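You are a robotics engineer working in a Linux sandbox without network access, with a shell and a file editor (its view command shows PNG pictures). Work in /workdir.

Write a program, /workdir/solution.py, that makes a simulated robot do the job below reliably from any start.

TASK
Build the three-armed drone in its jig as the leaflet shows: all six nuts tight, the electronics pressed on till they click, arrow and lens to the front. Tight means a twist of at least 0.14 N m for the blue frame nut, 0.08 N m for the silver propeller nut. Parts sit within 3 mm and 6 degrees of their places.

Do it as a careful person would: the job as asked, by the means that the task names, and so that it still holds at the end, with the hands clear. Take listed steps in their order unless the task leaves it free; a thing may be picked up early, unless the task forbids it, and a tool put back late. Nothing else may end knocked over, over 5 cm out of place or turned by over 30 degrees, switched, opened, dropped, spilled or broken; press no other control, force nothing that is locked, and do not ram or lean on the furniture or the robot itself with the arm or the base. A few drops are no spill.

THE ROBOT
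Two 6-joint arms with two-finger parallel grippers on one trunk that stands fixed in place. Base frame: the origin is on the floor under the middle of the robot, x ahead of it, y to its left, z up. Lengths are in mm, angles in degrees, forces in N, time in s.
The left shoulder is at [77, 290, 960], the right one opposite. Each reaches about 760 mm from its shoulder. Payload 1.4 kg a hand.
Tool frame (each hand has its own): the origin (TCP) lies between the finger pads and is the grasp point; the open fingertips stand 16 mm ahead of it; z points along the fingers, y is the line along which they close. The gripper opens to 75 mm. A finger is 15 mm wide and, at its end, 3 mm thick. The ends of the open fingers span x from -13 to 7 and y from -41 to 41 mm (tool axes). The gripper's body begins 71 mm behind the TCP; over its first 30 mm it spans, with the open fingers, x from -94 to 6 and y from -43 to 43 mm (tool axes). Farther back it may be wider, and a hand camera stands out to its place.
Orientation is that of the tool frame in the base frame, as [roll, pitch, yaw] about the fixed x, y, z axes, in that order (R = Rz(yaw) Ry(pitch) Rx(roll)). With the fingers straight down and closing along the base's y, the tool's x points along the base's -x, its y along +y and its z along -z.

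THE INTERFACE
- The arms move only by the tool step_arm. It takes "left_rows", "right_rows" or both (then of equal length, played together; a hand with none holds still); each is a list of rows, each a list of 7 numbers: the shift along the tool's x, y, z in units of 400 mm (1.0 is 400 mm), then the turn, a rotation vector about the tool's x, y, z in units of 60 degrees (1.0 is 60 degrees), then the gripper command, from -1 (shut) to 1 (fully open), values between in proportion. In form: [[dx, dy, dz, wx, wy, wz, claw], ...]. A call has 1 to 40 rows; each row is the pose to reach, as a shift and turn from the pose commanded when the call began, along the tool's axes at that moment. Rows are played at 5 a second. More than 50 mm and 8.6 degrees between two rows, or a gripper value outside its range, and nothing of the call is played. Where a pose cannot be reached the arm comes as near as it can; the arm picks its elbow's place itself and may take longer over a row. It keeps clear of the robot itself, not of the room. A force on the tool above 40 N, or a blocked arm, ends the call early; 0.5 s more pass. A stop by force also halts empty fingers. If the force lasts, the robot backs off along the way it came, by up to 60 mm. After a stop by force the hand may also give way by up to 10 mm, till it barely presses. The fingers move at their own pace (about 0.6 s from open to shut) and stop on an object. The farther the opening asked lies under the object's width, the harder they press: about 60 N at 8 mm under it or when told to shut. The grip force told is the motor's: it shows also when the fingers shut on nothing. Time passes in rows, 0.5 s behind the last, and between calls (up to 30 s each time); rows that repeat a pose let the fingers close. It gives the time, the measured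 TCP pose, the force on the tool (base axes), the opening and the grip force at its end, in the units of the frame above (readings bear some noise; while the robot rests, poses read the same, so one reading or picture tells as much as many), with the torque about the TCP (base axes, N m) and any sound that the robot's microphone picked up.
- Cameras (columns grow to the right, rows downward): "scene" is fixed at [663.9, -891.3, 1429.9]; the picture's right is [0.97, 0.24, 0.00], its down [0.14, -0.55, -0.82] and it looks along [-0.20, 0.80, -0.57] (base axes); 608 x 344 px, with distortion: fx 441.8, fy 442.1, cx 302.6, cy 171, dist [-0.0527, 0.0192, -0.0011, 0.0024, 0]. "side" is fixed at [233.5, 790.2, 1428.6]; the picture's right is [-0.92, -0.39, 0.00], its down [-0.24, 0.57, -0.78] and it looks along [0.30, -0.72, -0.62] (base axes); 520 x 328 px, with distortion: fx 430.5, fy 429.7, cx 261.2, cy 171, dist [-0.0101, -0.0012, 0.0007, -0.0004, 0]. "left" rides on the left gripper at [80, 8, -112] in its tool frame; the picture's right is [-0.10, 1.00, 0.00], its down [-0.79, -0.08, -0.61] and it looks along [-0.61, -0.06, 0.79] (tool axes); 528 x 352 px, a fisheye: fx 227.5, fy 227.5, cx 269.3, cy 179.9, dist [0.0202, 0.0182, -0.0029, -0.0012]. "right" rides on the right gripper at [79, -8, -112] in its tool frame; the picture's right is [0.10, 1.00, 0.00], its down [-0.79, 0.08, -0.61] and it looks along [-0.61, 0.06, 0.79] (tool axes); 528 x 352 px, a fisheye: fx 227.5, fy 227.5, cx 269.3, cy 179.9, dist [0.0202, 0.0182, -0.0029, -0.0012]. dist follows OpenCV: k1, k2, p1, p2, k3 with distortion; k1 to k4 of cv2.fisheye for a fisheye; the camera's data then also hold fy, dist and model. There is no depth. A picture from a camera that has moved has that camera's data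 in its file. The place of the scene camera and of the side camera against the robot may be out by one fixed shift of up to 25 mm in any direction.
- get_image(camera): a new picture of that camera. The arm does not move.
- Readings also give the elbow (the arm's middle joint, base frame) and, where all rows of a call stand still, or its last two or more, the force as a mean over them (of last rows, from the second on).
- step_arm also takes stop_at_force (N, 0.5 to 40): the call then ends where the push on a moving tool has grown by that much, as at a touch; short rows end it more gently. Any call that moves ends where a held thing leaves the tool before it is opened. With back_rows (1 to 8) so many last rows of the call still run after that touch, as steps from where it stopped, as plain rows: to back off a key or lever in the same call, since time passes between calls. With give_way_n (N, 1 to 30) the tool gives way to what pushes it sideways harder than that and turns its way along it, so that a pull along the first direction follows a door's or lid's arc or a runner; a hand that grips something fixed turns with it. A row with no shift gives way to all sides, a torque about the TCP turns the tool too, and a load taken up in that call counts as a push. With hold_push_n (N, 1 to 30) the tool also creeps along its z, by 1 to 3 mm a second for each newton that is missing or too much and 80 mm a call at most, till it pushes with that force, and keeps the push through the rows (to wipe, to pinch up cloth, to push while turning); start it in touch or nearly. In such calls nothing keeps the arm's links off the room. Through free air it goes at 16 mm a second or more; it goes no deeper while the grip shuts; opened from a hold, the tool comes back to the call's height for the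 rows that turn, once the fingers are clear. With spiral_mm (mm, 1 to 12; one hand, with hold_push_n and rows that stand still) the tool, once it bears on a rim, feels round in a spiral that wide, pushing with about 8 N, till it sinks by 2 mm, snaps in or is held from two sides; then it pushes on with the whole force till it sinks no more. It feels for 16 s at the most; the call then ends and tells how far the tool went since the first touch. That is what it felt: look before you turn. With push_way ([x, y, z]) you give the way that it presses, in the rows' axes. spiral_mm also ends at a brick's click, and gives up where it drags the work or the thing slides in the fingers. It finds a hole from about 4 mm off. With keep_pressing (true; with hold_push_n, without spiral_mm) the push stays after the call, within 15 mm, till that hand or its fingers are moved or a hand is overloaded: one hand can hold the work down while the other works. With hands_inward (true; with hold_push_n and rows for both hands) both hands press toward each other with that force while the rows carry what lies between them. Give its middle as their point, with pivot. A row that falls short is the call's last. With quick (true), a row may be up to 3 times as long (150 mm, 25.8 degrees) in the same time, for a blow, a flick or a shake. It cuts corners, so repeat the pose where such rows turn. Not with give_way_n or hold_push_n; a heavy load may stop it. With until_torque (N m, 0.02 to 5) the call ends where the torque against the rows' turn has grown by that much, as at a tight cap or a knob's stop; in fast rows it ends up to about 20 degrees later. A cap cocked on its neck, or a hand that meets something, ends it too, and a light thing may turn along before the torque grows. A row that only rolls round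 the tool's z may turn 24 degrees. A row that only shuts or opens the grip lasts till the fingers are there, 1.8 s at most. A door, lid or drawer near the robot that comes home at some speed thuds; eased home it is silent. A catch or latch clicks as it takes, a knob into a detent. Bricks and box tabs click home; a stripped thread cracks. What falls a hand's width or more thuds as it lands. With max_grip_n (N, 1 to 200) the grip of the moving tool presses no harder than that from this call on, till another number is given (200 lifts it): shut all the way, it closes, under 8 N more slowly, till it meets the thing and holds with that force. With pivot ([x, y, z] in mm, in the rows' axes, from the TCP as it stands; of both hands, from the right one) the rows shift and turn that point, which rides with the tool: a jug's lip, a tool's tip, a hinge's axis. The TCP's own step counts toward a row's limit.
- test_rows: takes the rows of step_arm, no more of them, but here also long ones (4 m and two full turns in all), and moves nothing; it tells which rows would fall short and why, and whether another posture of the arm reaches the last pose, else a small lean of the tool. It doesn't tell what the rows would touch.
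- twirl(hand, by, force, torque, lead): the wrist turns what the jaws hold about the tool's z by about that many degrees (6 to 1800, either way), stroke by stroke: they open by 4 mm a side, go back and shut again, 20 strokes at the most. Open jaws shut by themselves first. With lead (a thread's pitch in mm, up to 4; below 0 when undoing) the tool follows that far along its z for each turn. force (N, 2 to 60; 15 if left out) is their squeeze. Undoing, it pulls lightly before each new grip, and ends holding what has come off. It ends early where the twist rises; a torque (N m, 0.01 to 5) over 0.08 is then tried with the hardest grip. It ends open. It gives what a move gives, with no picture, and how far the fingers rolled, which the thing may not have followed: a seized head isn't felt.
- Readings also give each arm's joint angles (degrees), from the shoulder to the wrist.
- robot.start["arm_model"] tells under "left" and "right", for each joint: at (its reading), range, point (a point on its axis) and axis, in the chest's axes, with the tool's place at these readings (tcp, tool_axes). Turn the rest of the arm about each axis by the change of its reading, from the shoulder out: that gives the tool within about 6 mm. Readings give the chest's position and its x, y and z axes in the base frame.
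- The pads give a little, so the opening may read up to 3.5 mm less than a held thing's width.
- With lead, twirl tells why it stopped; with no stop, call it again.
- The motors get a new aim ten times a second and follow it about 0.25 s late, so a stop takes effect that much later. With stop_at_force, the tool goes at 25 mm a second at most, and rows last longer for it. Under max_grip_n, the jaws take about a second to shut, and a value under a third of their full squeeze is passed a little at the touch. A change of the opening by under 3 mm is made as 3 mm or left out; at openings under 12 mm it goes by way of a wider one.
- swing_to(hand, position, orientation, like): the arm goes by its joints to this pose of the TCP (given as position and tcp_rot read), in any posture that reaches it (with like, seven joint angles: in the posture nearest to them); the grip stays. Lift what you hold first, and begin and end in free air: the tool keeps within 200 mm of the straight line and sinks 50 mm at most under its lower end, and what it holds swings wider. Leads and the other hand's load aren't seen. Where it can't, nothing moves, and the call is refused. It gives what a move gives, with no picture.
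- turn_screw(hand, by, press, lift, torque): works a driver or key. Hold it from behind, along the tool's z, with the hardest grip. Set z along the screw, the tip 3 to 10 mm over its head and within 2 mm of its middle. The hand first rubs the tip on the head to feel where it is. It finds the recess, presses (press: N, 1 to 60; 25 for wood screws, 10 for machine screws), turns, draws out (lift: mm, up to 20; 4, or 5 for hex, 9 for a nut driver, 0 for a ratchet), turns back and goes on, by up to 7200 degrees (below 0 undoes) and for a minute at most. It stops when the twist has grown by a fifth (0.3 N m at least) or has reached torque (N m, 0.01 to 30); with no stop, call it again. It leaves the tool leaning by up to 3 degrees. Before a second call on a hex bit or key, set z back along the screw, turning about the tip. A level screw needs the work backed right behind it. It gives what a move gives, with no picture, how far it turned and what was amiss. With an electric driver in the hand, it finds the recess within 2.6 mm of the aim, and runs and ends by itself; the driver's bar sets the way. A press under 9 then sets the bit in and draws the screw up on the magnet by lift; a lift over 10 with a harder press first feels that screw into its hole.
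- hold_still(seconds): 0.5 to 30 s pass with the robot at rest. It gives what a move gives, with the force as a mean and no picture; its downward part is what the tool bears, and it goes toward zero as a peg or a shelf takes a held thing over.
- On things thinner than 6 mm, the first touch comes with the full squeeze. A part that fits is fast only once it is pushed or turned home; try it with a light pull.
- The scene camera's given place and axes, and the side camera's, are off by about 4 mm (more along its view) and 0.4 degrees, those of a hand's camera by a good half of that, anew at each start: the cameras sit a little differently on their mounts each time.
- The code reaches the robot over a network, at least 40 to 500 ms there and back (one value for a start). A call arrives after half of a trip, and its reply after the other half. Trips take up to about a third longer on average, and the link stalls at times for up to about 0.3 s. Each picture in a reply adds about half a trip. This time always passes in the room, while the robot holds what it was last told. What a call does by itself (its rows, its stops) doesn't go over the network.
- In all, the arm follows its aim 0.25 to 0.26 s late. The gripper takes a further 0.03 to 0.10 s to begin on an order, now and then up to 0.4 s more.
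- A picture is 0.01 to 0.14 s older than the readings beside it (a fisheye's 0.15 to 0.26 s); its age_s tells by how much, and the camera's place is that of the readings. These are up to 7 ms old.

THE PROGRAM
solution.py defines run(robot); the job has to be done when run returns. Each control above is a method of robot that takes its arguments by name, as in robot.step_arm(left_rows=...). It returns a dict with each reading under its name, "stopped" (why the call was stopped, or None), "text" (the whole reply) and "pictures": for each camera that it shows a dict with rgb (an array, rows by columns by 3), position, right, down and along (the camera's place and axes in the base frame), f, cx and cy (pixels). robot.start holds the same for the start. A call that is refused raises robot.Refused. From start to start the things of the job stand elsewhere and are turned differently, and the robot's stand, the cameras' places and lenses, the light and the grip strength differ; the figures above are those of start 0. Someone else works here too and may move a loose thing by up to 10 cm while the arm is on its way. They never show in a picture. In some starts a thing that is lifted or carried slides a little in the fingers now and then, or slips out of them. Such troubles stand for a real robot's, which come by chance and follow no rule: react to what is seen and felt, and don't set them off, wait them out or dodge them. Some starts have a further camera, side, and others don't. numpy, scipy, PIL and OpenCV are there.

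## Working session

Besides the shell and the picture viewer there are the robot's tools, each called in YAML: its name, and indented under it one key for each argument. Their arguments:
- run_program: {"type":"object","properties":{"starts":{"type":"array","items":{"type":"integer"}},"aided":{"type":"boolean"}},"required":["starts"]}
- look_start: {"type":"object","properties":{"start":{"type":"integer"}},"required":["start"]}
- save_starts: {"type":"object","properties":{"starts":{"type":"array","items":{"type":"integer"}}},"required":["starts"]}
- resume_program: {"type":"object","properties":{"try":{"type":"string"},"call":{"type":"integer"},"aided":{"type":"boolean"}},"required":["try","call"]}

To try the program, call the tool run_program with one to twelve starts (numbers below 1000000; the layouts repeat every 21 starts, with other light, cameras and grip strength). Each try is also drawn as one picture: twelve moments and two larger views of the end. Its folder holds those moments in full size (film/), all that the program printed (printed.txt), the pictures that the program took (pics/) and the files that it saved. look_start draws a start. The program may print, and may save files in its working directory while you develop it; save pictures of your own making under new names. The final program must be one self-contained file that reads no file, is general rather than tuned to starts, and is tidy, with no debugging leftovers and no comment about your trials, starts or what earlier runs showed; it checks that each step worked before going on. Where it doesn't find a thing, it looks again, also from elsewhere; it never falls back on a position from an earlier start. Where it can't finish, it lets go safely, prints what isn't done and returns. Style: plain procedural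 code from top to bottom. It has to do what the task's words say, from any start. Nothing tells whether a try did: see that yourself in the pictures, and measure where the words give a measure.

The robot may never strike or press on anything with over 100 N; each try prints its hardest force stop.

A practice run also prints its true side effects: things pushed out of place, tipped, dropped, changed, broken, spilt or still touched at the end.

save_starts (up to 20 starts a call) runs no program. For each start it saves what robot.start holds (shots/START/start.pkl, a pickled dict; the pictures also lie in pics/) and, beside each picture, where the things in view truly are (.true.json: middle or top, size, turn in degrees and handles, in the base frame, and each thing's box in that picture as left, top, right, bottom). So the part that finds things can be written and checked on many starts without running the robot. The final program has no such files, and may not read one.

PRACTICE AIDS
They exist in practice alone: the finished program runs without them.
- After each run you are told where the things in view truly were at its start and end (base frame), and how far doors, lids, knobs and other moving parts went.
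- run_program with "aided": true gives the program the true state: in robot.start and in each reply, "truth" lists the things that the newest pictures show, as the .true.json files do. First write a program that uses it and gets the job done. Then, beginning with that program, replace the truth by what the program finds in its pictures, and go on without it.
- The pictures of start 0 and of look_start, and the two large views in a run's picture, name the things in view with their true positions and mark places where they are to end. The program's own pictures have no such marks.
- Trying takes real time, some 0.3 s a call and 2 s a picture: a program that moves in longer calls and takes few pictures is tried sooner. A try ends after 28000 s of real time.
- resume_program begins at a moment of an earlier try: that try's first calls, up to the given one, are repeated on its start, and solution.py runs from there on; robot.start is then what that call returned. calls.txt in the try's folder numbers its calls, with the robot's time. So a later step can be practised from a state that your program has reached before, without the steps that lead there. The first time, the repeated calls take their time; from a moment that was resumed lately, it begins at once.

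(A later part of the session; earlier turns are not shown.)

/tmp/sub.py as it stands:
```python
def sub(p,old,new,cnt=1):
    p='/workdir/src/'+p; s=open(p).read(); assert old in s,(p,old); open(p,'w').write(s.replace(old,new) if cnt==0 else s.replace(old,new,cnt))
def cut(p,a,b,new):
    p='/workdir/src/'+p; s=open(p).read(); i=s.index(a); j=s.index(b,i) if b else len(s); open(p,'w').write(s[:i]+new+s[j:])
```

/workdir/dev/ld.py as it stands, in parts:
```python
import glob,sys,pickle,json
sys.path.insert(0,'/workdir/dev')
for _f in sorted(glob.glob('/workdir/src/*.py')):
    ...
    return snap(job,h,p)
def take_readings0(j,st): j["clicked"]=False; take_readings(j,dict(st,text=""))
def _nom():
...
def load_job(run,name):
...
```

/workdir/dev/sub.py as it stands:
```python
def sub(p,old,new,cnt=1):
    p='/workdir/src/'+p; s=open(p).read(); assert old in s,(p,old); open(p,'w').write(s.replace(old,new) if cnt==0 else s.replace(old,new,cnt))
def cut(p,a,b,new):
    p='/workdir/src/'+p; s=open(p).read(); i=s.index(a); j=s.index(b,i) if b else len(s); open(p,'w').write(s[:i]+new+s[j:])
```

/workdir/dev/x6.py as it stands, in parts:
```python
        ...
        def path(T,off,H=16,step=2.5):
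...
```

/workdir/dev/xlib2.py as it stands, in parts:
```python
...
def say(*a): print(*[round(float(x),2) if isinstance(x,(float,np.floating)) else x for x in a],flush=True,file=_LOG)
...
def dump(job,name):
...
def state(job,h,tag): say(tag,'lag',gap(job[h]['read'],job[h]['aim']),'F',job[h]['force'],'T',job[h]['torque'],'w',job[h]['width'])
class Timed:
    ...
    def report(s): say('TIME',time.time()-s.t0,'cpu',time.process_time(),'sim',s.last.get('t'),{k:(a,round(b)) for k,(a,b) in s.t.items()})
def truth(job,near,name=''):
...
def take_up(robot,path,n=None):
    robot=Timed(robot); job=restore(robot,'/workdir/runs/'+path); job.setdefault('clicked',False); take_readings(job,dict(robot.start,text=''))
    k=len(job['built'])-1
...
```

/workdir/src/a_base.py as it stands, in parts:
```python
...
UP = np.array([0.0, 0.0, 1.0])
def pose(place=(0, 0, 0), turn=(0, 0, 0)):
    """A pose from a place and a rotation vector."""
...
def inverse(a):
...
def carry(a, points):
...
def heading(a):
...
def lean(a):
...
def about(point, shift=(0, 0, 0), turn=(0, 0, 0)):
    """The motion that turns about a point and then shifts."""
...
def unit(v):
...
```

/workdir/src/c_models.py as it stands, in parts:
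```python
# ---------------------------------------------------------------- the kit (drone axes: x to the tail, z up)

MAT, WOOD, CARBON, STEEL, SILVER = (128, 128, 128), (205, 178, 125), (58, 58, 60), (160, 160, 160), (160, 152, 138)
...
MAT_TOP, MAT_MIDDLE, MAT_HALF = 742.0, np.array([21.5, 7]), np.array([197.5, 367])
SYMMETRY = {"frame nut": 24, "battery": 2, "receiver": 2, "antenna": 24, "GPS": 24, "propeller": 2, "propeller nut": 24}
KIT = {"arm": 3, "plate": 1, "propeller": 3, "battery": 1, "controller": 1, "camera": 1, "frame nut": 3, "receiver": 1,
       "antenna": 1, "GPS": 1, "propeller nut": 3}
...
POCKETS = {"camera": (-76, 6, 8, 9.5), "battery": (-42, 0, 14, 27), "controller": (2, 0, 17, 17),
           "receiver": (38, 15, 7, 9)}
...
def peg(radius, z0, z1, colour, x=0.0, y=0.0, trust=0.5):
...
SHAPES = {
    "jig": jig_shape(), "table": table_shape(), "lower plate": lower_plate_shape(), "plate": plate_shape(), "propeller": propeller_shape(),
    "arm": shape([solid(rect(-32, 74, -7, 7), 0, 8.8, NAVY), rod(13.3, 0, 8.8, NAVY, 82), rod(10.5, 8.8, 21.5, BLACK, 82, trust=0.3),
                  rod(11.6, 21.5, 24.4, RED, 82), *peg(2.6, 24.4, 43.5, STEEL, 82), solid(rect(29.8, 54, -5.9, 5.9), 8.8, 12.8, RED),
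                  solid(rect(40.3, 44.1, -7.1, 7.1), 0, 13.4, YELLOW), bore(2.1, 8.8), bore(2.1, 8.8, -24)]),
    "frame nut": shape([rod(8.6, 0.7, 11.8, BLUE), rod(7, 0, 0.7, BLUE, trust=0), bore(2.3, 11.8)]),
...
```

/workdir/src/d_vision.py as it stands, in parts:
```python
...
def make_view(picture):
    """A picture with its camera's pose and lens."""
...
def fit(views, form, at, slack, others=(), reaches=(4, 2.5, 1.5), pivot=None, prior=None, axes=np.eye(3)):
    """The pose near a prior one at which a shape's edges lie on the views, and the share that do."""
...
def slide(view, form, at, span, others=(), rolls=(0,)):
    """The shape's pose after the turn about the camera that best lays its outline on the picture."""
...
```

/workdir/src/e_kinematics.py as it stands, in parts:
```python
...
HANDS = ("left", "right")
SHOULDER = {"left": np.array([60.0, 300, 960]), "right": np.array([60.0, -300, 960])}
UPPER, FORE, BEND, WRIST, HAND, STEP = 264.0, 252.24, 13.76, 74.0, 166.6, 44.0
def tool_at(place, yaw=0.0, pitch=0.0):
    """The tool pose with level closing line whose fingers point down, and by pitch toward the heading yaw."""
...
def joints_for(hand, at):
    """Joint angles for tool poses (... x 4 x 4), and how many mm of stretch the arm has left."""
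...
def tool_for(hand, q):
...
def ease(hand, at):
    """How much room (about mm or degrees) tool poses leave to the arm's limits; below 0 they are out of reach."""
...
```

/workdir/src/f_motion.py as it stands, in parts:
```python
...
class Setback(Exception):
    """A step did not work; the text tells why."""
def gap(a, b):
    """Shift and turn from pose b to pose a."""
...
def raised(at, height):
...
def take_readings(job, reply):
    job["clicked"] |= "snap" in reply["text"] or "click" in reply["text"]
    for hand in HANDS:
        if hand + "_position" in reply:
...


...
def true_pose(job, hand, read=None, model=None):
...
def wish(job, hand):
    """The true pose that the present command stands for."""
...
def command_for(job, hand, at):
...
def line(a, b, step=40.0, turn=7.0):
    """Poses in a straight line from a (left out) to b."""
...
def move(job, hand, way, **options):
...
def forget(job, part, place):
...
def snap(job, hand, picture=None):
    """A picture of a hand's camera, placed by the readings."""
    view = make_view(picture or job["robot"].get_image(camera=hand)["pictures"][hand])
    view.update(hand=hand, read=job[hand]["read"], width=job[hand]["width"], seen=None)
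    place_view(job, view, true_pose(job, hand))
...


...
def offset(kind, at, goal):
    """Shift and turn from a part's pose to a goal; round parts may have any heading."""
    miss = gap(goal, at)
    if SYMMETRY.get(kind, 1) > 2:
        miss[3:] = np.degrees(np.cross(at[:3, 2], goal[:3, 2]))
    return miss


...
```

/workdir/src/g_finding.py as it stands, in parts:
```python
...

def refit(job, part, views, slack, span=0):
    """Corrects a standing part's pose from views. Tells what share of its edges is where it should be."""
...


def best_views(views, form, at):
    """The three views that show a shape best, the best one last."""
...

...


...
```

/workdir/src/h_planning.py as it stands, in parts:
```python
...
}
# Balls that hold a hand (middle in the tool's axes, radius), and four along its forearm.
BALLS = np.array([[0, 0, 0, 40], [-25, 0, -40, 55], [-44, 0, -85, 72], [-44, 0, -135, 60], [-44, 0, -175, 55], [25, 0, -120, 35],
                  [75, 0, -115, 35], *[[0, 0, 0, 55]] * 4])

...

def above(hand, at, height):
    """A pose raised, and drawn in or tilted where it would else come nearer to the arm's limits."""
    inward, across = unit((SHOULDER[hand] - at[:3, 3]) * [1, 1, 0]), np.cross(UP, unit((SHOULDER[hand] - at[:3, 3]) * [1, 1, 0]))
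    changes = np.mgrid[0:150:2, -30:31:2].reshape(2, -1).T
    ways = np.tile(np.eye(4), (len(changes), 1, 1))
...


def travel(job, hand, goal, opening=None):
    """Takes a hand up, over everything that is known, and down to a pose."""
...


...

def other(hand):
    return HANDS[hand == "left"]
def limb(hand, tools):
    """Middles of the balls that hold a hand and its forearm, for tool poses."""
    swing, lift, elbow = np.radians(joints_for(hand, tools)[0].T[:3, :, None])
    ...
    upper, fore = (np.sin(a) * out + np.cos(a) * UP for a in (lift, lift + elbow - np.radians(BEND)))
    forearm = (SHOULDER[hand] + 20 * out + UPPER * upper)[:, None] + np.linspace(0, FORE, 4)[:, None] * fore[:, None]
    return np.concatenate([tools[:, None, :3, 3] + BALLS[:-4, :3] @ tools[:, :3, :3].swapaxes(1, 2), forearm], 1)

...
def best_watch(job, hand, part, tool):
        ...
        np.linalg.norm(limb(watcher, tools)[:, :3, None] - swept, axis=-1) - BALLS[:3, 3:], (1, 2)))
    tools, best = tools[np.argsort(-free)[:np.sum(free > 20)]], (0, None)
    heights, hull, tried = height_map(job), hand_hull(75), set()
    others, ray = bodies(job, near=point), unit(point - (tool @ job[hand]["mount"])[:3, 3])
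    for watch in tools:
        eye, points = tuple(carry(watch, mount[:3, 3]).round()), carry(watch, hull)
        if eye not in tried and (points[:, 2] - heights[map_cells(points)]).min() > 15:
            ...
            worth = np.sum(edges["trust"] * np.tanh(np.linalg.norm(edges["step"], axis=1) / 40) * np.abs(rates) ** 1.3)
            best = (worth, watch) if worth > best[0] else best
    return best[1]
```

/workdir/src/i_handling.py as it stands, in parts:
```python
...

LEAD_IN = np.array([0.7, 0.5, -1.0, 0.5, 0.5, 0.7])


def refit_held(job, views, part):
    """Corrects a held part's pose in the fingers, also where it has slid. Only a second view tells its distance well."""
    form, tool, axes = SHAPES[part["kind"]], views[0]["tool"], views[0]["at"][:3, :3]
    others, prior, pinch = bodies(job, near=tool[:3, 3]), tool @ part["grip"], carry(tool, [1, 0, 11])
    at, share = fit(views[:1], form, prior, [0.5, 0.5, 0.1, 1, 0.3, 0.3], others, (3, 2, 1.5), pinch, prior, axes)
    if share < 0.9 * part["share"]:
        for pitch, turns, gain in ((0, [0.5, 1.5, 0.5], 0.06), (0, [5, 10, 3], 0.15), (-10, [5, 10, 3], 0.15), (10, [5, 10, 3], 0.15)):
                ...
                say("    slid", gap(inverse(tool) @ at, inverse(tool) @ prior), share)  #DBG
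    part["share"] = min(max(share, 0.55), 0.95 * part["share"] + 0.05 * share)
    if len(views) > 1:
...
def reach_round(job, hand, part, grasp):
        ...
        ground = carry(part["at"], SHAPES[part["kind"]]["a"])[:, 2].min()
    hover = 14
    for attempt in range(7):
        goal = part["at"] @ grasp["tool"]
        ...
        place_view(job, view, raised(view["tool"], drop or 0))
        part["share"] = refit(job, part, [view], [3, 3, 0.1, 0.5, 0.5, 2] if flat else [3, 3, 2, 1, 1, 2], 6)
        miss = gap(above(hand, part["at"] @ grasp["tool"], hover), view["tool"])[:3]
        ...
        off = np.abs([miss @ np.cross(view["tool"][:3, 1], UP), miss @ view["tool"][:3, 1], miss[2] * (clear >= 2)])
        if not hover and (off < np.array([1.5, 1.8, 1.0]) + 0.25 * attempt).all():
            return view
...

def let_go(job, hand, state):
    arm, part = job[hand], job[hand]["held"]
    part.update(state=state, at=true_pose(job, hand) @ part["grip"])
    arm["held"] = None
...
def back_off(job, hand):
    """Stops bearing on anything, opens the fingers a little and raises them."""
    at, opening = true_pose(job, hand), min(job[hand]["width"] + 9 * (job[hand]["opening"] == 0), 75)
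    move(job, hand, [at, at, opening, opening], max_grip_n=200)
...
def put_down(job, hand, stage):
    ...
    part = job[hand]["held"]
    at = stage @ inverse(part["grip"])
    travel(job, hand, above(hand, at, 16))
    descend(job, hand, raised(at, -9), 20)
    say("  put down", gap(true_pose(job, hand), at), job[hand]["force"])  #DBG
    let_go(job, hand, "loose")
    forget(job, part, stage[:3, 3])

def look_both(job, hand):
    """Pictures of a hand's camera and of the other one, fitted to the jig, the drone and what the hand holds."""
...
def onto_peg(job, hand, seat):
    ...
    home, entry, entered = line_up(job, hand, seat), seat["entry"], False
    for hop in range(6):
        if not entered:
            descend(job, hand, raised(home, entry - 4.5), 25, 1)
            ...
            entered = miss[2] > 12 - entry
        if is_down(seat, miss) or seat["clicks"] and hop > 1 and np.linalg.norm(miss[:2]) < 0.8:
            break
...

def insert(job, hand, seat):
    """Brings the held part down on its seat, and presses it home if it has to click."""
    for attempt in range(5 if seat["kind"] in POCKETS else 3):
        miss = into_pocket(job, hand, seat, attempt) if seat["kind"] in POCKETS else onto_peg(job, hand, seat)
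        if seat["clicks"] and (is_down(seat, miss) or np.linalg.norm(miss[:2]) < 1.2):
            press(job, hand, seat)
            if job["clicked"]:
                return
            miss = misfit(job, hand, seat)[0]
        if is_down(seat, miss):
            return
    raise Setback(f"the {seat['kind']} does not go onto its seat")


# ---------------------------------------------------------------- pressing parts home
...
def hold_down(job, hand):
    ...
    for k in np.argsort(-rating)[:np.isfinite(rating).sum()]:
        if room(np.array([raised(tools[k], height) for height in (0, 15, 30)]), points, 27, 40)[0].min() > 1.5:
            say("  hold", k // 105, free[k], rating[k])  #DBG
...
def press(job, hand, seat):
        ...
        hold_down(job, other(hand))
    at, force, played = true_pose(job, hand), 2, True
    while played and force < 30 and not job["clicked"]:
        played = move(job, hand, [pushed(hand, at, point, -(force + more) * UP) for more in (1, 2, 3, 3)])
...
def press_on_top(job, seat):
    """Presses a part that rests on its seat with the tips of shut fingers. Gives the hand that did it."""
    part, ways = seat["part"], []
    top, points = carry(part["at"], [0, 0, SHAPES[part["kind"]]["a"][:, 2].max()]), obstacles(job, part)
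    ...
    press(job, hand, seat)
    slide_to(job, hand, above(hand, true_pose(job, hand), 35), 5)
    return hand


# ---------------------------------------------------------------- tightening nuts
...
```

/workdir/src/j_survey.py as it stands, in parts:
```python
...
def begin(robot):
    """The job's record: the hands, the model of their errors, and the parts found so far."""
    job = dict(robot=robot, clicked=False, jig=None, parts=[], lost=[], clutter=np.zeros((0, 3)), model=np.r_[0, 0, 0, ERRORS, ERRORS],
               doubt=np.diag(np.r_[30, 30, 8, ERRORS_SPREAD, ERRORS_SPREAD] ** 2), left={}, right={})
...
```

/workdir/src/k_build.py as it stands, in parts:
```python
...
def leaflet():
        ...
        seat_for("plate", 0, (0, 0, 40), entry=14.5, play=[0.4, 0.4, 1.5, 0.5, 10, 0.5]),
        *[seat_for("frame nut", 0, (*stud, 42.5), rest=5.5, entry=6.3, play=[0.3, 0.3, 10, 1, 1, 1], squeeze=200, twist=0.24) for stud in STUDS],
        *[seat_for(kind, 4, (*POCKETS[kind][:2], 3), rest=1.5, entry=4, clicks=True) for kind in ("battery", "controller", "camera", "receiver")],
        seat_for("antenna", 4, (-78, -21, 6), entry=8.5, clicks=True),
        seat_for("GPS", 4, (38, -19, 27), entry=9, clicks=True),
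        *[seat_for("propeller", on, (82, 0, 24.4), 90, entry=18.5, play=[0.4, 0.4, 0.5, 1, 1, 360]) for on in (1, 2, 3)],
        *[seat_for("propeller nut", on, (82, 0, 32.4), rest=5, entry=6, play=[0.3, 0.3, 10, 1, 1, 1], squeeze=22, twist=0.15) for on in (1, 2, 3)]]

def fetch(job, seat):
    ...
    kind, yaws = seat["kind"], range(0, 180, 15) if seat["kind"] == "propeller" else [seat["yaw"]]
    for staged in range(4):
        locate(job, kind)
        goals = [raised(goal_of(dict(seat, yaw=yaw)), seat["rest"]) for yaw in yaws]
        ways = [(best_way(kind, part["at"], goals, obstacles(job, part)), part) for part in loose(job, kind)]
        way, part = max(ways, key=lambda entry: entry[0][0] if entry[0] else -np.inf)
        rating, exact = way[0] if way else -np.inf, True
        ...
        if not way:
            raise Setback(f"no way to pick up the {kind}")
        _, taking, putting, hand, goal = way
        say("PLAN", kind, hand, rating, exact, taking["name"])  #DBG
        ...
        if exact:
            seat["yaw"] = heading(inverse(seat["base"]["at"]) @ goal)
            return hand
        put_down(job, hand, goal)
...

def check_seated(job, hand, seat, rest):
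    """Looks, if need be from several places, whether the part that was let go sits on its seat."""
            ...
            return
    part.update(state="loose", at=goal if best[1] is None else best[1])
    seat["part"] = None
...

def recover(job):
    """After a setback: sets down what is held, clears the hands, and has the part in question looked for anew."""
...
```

```bash
cd /workdir && cat > /tmp/e1.py <<'E'
import sys; sys.path.insert(0,'/workdir/dev')
from sub import *
# clicks
sub('f_motion.py','''    job["clicked"] |= "snap" in reply["text"] or "click" in reply["text"]
''','''    heard = " ".join(line for line in reply.get("text", "").splitlines() if line.startswith("heard"))
    job["clicks"] += heard.count("snap") + heard.count("click") - heard.count("pop")
''')
sub('f_motion.py','''    view = make_view(picture or job["robot"].get_image(camera=hand)["pictures"][hand])
''','''    if picture is None:
        reply = job["robot"].get_image(camera=hand)
        take_readings(job, reply)
        picture = reply["pictures"][hand]
    view = make_view(picture)
''')
sub('f_motion.py','''    if SYMMETRY.get(kind, 1) > 2:''','''    if SYMMETRY.get(kind, 1) > 2 or kind == "propeller":''')
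sub('f_motion.py','round parts may have any heading','round parts and propellers may have any heading')
sub('j_survey.py','clicked=False','clicks=0')
# route
cut('h_planning.py','def travel(','def other(','''def route(job, hand, goal, opening=0):
    """A way up, over everything that is known, past the other arm and down to a pose: the rise and the rest, or None."""
    start, part, heights = wish(job, hand), job[hand]["held"], height_map(job)
    hull, beside = hand_hull(round(max(job[hand]["width"], opening))), true_pose(job, other(hand))[None]
    hull = np.r_[hull, carry(part["grip"], skin(SHAPES[part["kind"]])[::3])] if part else hull
    least = min(15, apart(hand, np.array([start, goal]), beside).min() - 3)
    for inward in (0, 80, 160):
        for level in np.arange(min(start[2, 3], goal[2, 3]), 1000, 10):
            ends = [above(hand, at, max(level - at[2, 3], 0)) for at in (start, goal)]
            drawn = [pose(inward * toward_shoulder(hand, at)) @ at for at in ends if inward]
            stops = [ends[0], *[at for at in drawn if ease(hand, at) > 5], ends[1]]
            way = [at for a, b in zip(stops, stops[1:]) for at in arc(hand, a, b)]
            points = np.array([carry(at, hull) for at in [ends[0]] + way])
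            if (points[..., 2] - heights[map_cells(points)]).min() > 10:
                break
        rise = line(start, ends[0], 12) + [ends[0]] if np.linalg.norm(gap(start, ends[0])[:3]) > 3 else []
        way += [ends[1]] + line(ends[1], goal, 12) if np.linalg.norm(gap(goal, ends[1])[:3]) > 3 else []
        if apart(hand, np.array(rise + way), beside).min() > least:
            return rise, way + [goal]
    return None


def arc(hand, start, goal):
    """Poses from one (left out) to another, with each joint turning evenly."""
    a, b, way = joints_for(hand, start)[0], joints_for(hand, goal)[0], gap(start, goal)
    count = int(max(np.linalg.norm(way[:3]) / 28, np.linalg.norm(way[3:]) / 6, np.abs(b - a).max() / 6)) + 2
    return [tool_for(hand, q) for q in np.linspace(a, b, count)[1:]]


def travel(job, hand, goal, opening=None):
    """Takes a hand through free air to a pose, and sets its opening on the way."""
    way = route(job, hand, goal, opening or 0)
    if way is None:
        raise Setback("the other arm is in the way")
    move(job, hand, way[0] + ([] if opening is None else [opening]) + way[1])
    if np.linalg.norm(gap(job[hand]["read"], job[hand]["aim"])[:3]) > 30:
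        raise Setback(f"the {hand} arm is held up")


def home_of(hand):
    side = np.sign(SHOULDER[hand][1])
    return tool_at([290, 420 * side, 960], 25 * side, 15)


def park(job, hand):
    """Takes a hand out of the way, after the other one if that bars the way."""
    if np.linalg.norm(gap(home_of(hand), wish(job, hand))[:3]) > 30:
        if route(job, hand, home_of(hand)) is None:
            travel(job, other(hand), home_of(other(hand)))
        travel(job, hand, home_of(hand))


''')
sub('h_planning.py','''    inward, across = unit((SHOULDER[hand] - at[:3, 3]) * [1, 1, 0]), np.cross(UP, unit((SHOULDER[hand] - at[:3, 3]) * [1, 1, 0]))
''','''    inward, across = toward_shoulder(hand, at), np.cross(UP, toward_shoulder(hand, at))
''')
sub('h_planning.py','def above(hand','''def toward_shoulder(hand, at):
    return unit((SHOULDER[hand] - at[:3, 3]) * [1, 1, 0])


def above(hand''')
sub('h_planning.py','and four along its forearm.','and five along its arm.')
sub('h_planning.py','*[[0, 0, 0, 55]] * 4])','*[[0, 0, 0, 55]] * 5])')
sub('h_planning.py','hold a hand and its forearm','hold a hand and its arm')
sub('h_planning.py','''    forearm = (SHOULDER[hand] + 20 * out + UPPER * upper)[:, None] + np.linspace(0, FORE, 4)[:, None] * fore[:, None]
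    return np.concatenate([tools[:, None, :3, 3] + BALLS[:-4, :3] @ tools[:, :3, :3].swapaxes(1, 2), forearm], 1)''',
'''    arm = [SHOULDER[hand] + 20 * out + a * UPPER * upper + b * FORE * fore for a, b in ((0.6, 0), (1, 0), (1, 0.33), (1, 0.67), (1, 1))]
    return np.concatenate([tools[:, None, :3, 3] + BALLS[:-5, :3] @ tools[:, :3, :3].swapaxes(1, 2), np.stack(arm, 1)], 1)''')
sub('h_planning.py','''    tools, best = tools[np.argsort(-free)[:np.sum(free > 20)]], (0, None)''','''    tools, rated = tools[np.argsort(-free)[:np.sum(free > 20)]], []''')
sub('h_planning.py','''            best = (worth, watch) if worth > best[0] else best
    return best[1]''','''            rated.append((worth, watch))
    rated.sort(key=lambda entry: -entry[0])
    return next((watch for worth, watch in rated[:20] if route(job, watcher, watch, 75)), None)''')
# fits
cut('g_finding.py','def refit(','def best_views','''def fit_part(job, part, at, views, slack, span=0):
    """The share of a standing part's edges that the views show near a pose, and the pose at which they do."""
    form = SHAPES[part["kind"]]
    others = bodies(job, part, near=at[:3, 3]) + carried(job, views[-1]) + [(SHAPES["table"], job["jig"])]
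    start = slide(views[-1], form, at, span, others) if span else at
    return fit(views, form, start, slack, others, (5, 3, 2, 1.5) if span else (3, 2, 1.5), carry(at, form["middle"].mean(0)), at)[::-1]


def refit(job, part, views, slack, span=0):
    """Corrects a standing part's pose from views. Tells what share of its edges is where it should be."""
    share, at = fit_part(job, part, part["at"], views, slack, span)
    if share > 0.3:
        part["at"] = at
    return share


''')
cut('i_handling.py','    if share < 0.9 * part["share"]:','    part["share"] = min(','''    for turn, turns, gain in SLIDES:
        if share < 0.9 * part["share"]:
            start = slide(views[0], form, about(pinch, turn=tool[:3, :3] @ turn) @ prior, 11, others)
            slid, more = fit(views[:1], form, start, [1.2, 0.7, 1.2, *turns], others, (5, 4, 3, 2, 1.5), pinch, prior, tool[:3, :3])
            if more > share + gain:
                at, share = slid, more
                say("    slid", gap(inverse(tool) @ at, inverse(tool) @ prior), share)  #DBG
''')
sub('i_handling.py','''LEAD_IN = np.array([0.7, 0.5, -1.0, 0.5, 0.5, 0.7])
''','''LEAD_IN = np.array([0.7, 0.5, -1.0, 0.5, 0.5, 0.7])
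# How a part may have turned in the fingers (tool axes), how freely it is fitted from there, and how much better it must fit.
SLIDES = [((0, 0, 0), (0.5, 1.5, 0.5), 0.06), *[((0, y, 0), (5, 10, 3), 0.15) for y in (0, -10, 10, -20, 20)],
          *[((x, 0, z), (10, 10, 20), 0.25) for z in (0, -12, 12, -24, 24, -36, 36) for x in (0, -12, 12)]]
# Places to try round a peg, along and across the hand's heading; the cameras tell the first less well.
SEARCH = [(0, 0), (1.3, 0), (-1.3, 0), (0, 0), (2.2, 0.8), (-2.2, -0.8), (0, 1.2), (0, -1.2)]
''')
# picks at steep pitch
sub('i_handling.py','''    hover = 14
''','''    hover, slant = 14, 1 - (part["at"] @ grasp["tool"])[2, 2] ** 2
''')
sub('i_handling.py','[3, 3, 0.1, 0.5, 0.5, 2] if flat','[2, 2, 0.1 + slant, 0.5, 0.5, 2] if flat')
sub('i_handling.py','np.array([1.5, 1.8, 1.0]) + 0.25 * attempt','np.array([1.5 + 2.5 * slant, 1.8, 1.0]) + 0.25 * attempt')
sub('i_handling.py','''    at = stage @ inverse(part["grip"])
''','''    at = stage @ inverse(part["grip"])
    park(job, other(hand))
''')
cut('i_handling.py','    for hop in range(6):','        if not entered:','''    across = unit(home[:3, 1] * [1, 1, 0])
    for along, aside in SEARCH:
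''')
cut('i_handling.py','        if is_down(seat, miss) or seat["clicks"] and hop','    return miss','''        if is_down(seat, miss):
            break
        shift = miss[:3] * [1, 1, 0] + (along * np.cross(across, UP) + aside * across) * (not entered)
        home = about(place, 0.7 * shift, 0.7 * miss[3:] * UP) @ home
''')
cut('i_handling.py','def insert(','# ------','''def insert(job, hand, seat):
    """Brings the held part down on its seat, and presses it home if it has to click."""
    clicks = job["clicks"]
    for attempt in range(5 if seat["kind"] in POCKETS else 2):
        miss = into_pocket(job, hand, seat, attempt) if seat["kind"] in POCKETS else onto_peg(job, hand, seat)
        if seat["clicks"] and job["clicks"] == clicks and (is_down(seat, miss) or np.linalg.norm(miss[:2]) < 1.2):
            press(job, hand, seat)
            miss = miss if job["clicks"] > clicks else misfit(job, hand, seat)[0]
        if job["clicks"] > clicks or is_down(seat, miss):
            return
    raise Setback(f"the {seat['kind']} does not go onto its seat")


''')
sub('i_handling.py','''    at, force, played = true_pose(job, hand), 2, True
    while played and force < 30 and not job["clicked"]:''','''    at, force, played, clicks = true_pose(job, hand), 2, True, job["clicks"]
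    while played and force < 30 and job["clicks"] == clicks:''')
sub('i_handling.py','''points, 27, 40)[0].min() > 1.5:''','''points, 27, 40)[0].min() > 1.5 \\
                and route(job, hand, above(hand, tools[k], 40), 40):''')
sub('i_handling.py','def let_go(job, hand, state):','def let_go(job, hand):')
sub('i_handling.py','part.update(state=state, at=','part.update(state="loose", at=')
sub('i_handling.py','let_go(job, hand, "loose")','let_go(job, hand)')
# rake
sub('i_handling.py','def look_both(','''def rake(job, part):
    """Draws a part that cannot be picked up nearer under the tips of shut fingers, which reach farthest with the camera aside."""
    form, points, heights, best = SHAPES[part["kind"]], obstacles(job, part), height_map(job, part), (-np.inf,)
    body = carry(part["at"], skin(form)[::4])
    for hand, turn, (spot, handicap) in itertools.product(HANDS, (0, -30, 30, -60, 60, -90, 90), RAKES[part["kind"]]):
        spot, pull = carry(part["at"], spot), carry(pose(turn=turn * UP), toward_shoulder(hand, part["at"]))
        free = next((far for far in range(10, 100, 5) if heights[map_cells(body + far * pull)].max() > MAT_TOP + 1), 100) - 10
        for roll, pitch in itertools.product((90, -90), range(21, 58, 3)):
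            tool = tool_at(spot, bearing(hand, spot), pitch) @ pose(turn=roll * UP) @ pose([-1, 0, -15])
            tools = np.array([pose(far * pull) @ tool for far in (0, free / 2, free)])
            rating = free / 10 - abs(turn) / 20 - handicap - pitch / 10
            if free > 15 and rating > best[0] and ease(hand, tools).min() > 3 and np.min(room(tools, points, 0, 0)) > 1:
                best = (rating, hand, tool, free * pull)
    if len(best) == 1:
        raise Setback(f"no way to reach the {part['kind']}")
    _, hand, tool, pull = best
    say("RAKE", part["kind"], hand, carry(inverse(part["at"]), carry(tool, [1, 0, 15])), lean(tool @ pose(turn=[0, 180, 0])), pull)  #DBG
    park(job, other(hand))
    travel(job, hand, above(hand, tool, 30), 0)
    descend(job, hand, above(hand, tool, 8), 14)
    view, before = observe(job, hand), part["at"]
    if refit(job, part, [view], [6, 6, 1.5, 2, 2, 5], 14) > 0.3:
        tool = pose(gap(part["at"] @ inverse(before) @ above(hand, tool, 8), view["tool"])[:3] * [0.8, 0.8, 0]) @ tool
        descend(job, hand, raised(tool, -4), 20)
        at = true_pose(job, hand)
        state(job, hand, "  rake down")  #DBG
        say("  ", gap(at, tool), gap(part["at"], before))  #DBG
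        move(job, hand, [pushed(hand, step, carry(step, [1, 0, 15]), -2.5 * UP) for step in [at, at] + line(at, pose(pull) @ at, 4)])
        state(job, hand, "  raked")  #DBG
        snap(job, hand)  #DBG
    back_off(job, hand)
    forget(job, part, part["at"][:3, 3] + pull / 2)


def look_both(''')
sub('h_planning.py','# Balls that hold','''# Where a part may be drawn along under the fingertips, and a handicap.
RAKES = {kind: [((*SHAPES[kind]["middle"][0, :2], SHAPES[kind]["solids"][0]["v"][:, 2].max()), 0)] for kind in KIT}
RAKES.update({"propeller": [((x, 0, 3.5 if x else 8), abs(x) / 20) for x in (0, -20, 20, -30, 30, -40, 40)],
              "GPS": [((0, 0, 19.5), 0)], "propeller nut": [((0, 0, 19), 0)], "antenna": [((0, 0, 51), 0)]})
# Balls that hold''')
sub('i_handling.py','''min(job[hand]["width"] + 9 * (job[hand]["opening"] == 0), 75)''','''min(job[hand]["width"] + 9 * (job[hand]["opening"] == 0 and job[hand]["width"] > 1.5), 75)''')
# seats
sub('k_build.py','''(-78, -21, 6), entry=8.5,''','''(-78, -21, 6.5), rest=2, entry=7,''')
sub('k_build.py','''(38, -19, 27), entry=9,''','''(38, -19, 27.7), rest=1.2, entry=6.7,''')
sub('k_build.py','''(82, 0, 24.4), 90, entry=18.5''','''(82, 0, 26.3), 90, entry=19''')
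sub('k_build.py','''on, (82, 0, 32.4), rest=5, entry=6, play=[0.3, 0.3, 10, 1, 1, 1], squeeze=22, twist=0.15) for on in (1, 2, 3)]''','''on, (0, 0, 8), rest=5, entry=5, play=[0.3, 0.3, 10, 1, 1, 1], squeeze=22, twist=0.15) for on in (14, 15, 16)]''')
sub('c_models.py','*peg(2.6, 24.4, 43.5, STEEL, 82)','*peg(2.6, 24.4, 44.5, STEEL, 82)')
cut('k_build.py','def check_seated(','def recover(','''def is_seated(job, hand, seat, part, rest):
    """Looks, if need be from several places, whether a part sits on its seat, and notes where it is. None if it is not seen."""
    goal, best, views = raised(goal_of(seat), rest), (0, None), look_both(job, hand)
    starts = {"plate": [about([-7, 0, 0], turn=[0, tip, 0]) for tip in (0, -4.5, -9)],
              "propeller": [pose(turn=yaw * UP) for yaw in range(0, 180, 9)]}.get(part["kind"], [np.eye(4)])
    slack = [1.5, 1.5, 2, 1.5, 2.5, 8 if part["kind"] == "propeller" else 2]
    for twist in (None, 50, -50, 0):
        if twist is not None:
            views = views[-1:] + [look_at(job, hand, goal[:3, 3], 200, twist)]
            sight(job, views[-1:])
        best = max([best] + [fit_part(job, part, goal @ start, views, slack) for start in starts], key=lambda entry: entry[0])
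        miss = offset(part["kind"], goal if best[1] is None else best[1], goal)
        say("CHECK", part["kind"], best[0], miss)  #DBG
        truth(job, goal[:3, 3], {"frame nut": "blue", "propeller nut": "silver", "propeller": "orange"}.get(part["kind"], part["kind"]))  #DBG
        seated = np.linalg.norm(miss[:3]) < 3 and np.abs(miss[3:]).max() < 4 + max(seat["play"][3:5])
        if best[0] > 0.4 and seated:
            break
    part["at"] = best[1] if best[0] > 0.4 else goal
    return seated if best[0] > 0.4 else None


def press_home(job):
    """Presses the electronics again, the last one first, until as many clicks hold as there are of them."""
    seats = [seat for seat in job["seats"] if seat["clicks"] and seat["part"]]
    for seat in seats[-1:] + seats[::-1]:
        if job["clicks"] < len(seats):
            press_on_top(job, seat)
    if job["clicks"] < len(seats):
        print("Not all of the electronics were heard to click.")
    job["clicks"] = len(seats)


def fill(job, seat):
    """Puts a part on a seat, unless one is there already, and makes it fast."""
    if seat["part"] is None:
        hand = fetch(job, seat)
        part, clicks = job[hand]["held"], job["clicks"]
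        dump(job, "held%d" % (len(job["built"]) - 1))  #DBG
        insert(job, hand, seat)
        let_go(job, hand)
        job["target"] = None
        if not is_seated(job, hand, seat, part, seat["rest"] * (job["clicks"] == clicks)) and job["clicks"] == clicks:
            raise Setback(f"the {part['kind']} is not on its seat")
        part.update(state="fitted", seat=seat, play=seat["play"])
        seat["part"] = part
    if "twist" in seat:
        dump(job, "rest%d" % (len(job["built"]) - 1))  #DBG
        hand = tighten(job, seat, seat["part"])
        if seat["base"]["kind"] == "propeller":
            is_seated(job, hand, seat["base"]["seat"], seat["base"], 0)
        else:
            job["built"][4].update(at=goal_of(job["built"][4]["seat"]), play=TIGHT)
        if is_seated(job, hand, seat, seat["part"], 0) is False:
            raise Setback(f"the {seat['kind']} has not run all the way down")
    press_home(job)


''')
sub('k_build.py','''        ways = [(best_way(kind, part["at"], goals, obstacles(job, part)), part) for part in loose(job, kind)]
''','''        astray = [part for part in loose(job, kind) if np.linalg.norm(gap(part["at"], goals[0])[:3]) < 25]
        ways = [(best_way(kind, part["at"], goals, obstacles(job, part)), part) for part in astray or loose(job, kind)]
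''')
sub('k_build.py','''            raise Setback(f"no way to pick up the {kind}")
''','''            rake(job, part)
            continue
''')
sub('k_build.py','for staged in range(4):','for staged in range(6):')
sub('k_build.py','''            seat["yaw"] = heading(inverse(seat["base"]["at"]) @ goal)
''','''            if kind == "propeller":
                seat["yaw"] = heading(inverse(seat["base"]["at"]) @ goal @ putting["tool"] @ part["grip"])
''')
sub('i_handling.py','''seat):
    """Presses a part that rests on its seat with the tips of shut fingers. Gives the hand that did it."""''','''seat):
    """Presses a part that rests on its seat with the tips of shut fingers."""''')
sub('i_handling.py','''    slide_to(job, hand, above(hand, true_pose(job, hand), 35), 5)
    return hand

''','''    slide_to(job, hand, above(hand, true_pose(job, hand), 35), 5)

''')
E
python /tmp/e1.py; sed -i 's/j\["clicked"\]=False/j["clicks"]=0/' dev/ld.py; sed -i "s/job.setdefault('clicked',False)/job.setdefault('clicks',sum(bool(s['clicks'] and s['part']) for s in job['seats']))/" dev/xlib2.py
cat > dev/x23.py <<'E'
def run(robot):
    robot = Timed(robot); job = begin(robot)
    assert find_jig(job)
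    views = calibrate(job) + survey(job)
    find_parts(job, views, *table_area(job)); find_clutter(job, views)
    job.update(built=job["parts"][:1], seats=leaflet())
    say('MISSING',{k:missing(job,k) for k in KIT if missing(job,k)})
    dump(job,'seat0')
    far=lambda p:min(np.linalg.norm((p['at'][:3,3]-SHOULDER[h])[:2]) for h in HANDS)
    for part in sorted(job['parts'],key=lambda p:-far(p))[:2]:
        if far(part)<655: continue
        for k in range(2):
            a=part['at']; known=[id(p) for p in job['parts']]; kind=part['kind']
            try: rake(job,part)
            except Setback as e: say('SETBACK',e,robot.n); break
            look_for(job, job["lost"].pop(), distance=240)
            new=[p for p in job['parts'] if id(p) not in known]
            if not new: say('RESULT',kind,'lost'); break
            say('RESULT',kind,far(part),far(new[0]),gap(new[0]['at'],a)); part=new[0]
            if far(part)<680: break
    for h in HANDS: park(job,h)
    robot.report()
E
./mk.sh dev/x23.py; python dev/lint.py; python - <<'E'
exec(open('/workdir/dev/ld.py').read())
import time
job=load_job('033_start0','held13_768'); seat=job['seats'][13]; part=job['left']['held']; hand='left'
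at = raised(goal_of(seat) @ inverse(part["grip"]), seat["rest"] + seat['entry']+2)
job['left']['aim']=job['left']['read']=command_for(job,'left',above('left',at,22))
t=time.time(); w=best_watch(job,hand,part,raised(at,-2)); print(w[:3,3],time.time()-t)
r=route(job,'right',w,75); print(np.array(r[0]+r[1])[::3,:3,3].round())
E
```

```text
unused: ['go_on', 'json', 'of', 'resume', 'run', 'take_up', 'tr', 'truth_parts']
[339.12 167.4  891.26] 0.4702630043029785
[[ 272. -411.  962.]
 [ 219. -383.  960.]
 [ 284. -350.  957.]
 [ 339. -290.  951.]
 [ 375. -207.  941.]
 [ 383. -108.  928.]
 [ 358.   -2.  911.]
 [ 298.   99.  891.]
 [ 324.  142.  893.]
 [ 339.  167.  891.]]
```

```bash
cd /workdir && cat > /tmp/e2.py <<'E'
import sys; sys.path.insert(0,'/workdir/dev')
from sub import *
sub('k_build.py','''on, (0, 0, 8), rest=5, entry=5, play=[0.3, 0.3, 10, 1, 1, 1], squeeze=22, twist=0.15) for on in (14, 15, 16)]''','''on, (82, 0, 34.3), rest=5, entry=5, play=[0.3, 0.3, 10, 1, 1, 1], over=13 + on, squeeze=22, twist=0.15) for on in (1, 2, 3)]''')
sub('k_build.py','squeeze=200, twist=0.24','over=4, squeeze=200, twist=0.24')
cut('k_build.py','        if seat["base"]["kind"] == "propeller":','        if is_seated(job, hand, seat, seat["part"], 0)','''        under = job["built"][seat["over"]]
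        if under["kind"] == "plate":
            under.update(at=goal_of(under["seat"]), play=TIGHT)
        else:
            is_seated(job, hand, under["seat"], under, 0)
''')
sub('h_planning.py','''    for watch in tools:
        eye''','''    for watch, spare in zip(tools, -np.sort(-free)):
        eye''')
sub('h_planning.py','rated.append((worth, watch))','rated.append((worth * min(1, 0.6 + spare / 120), watch))')
E
python /tmp/e2.py; ./mk.sh dev/x23.py; python dev/lint.py
```

```text
unused: ['go_on', 'json', 'of', 'resume', 'run', 'take_up', 'tr', 'truth_parts']
```

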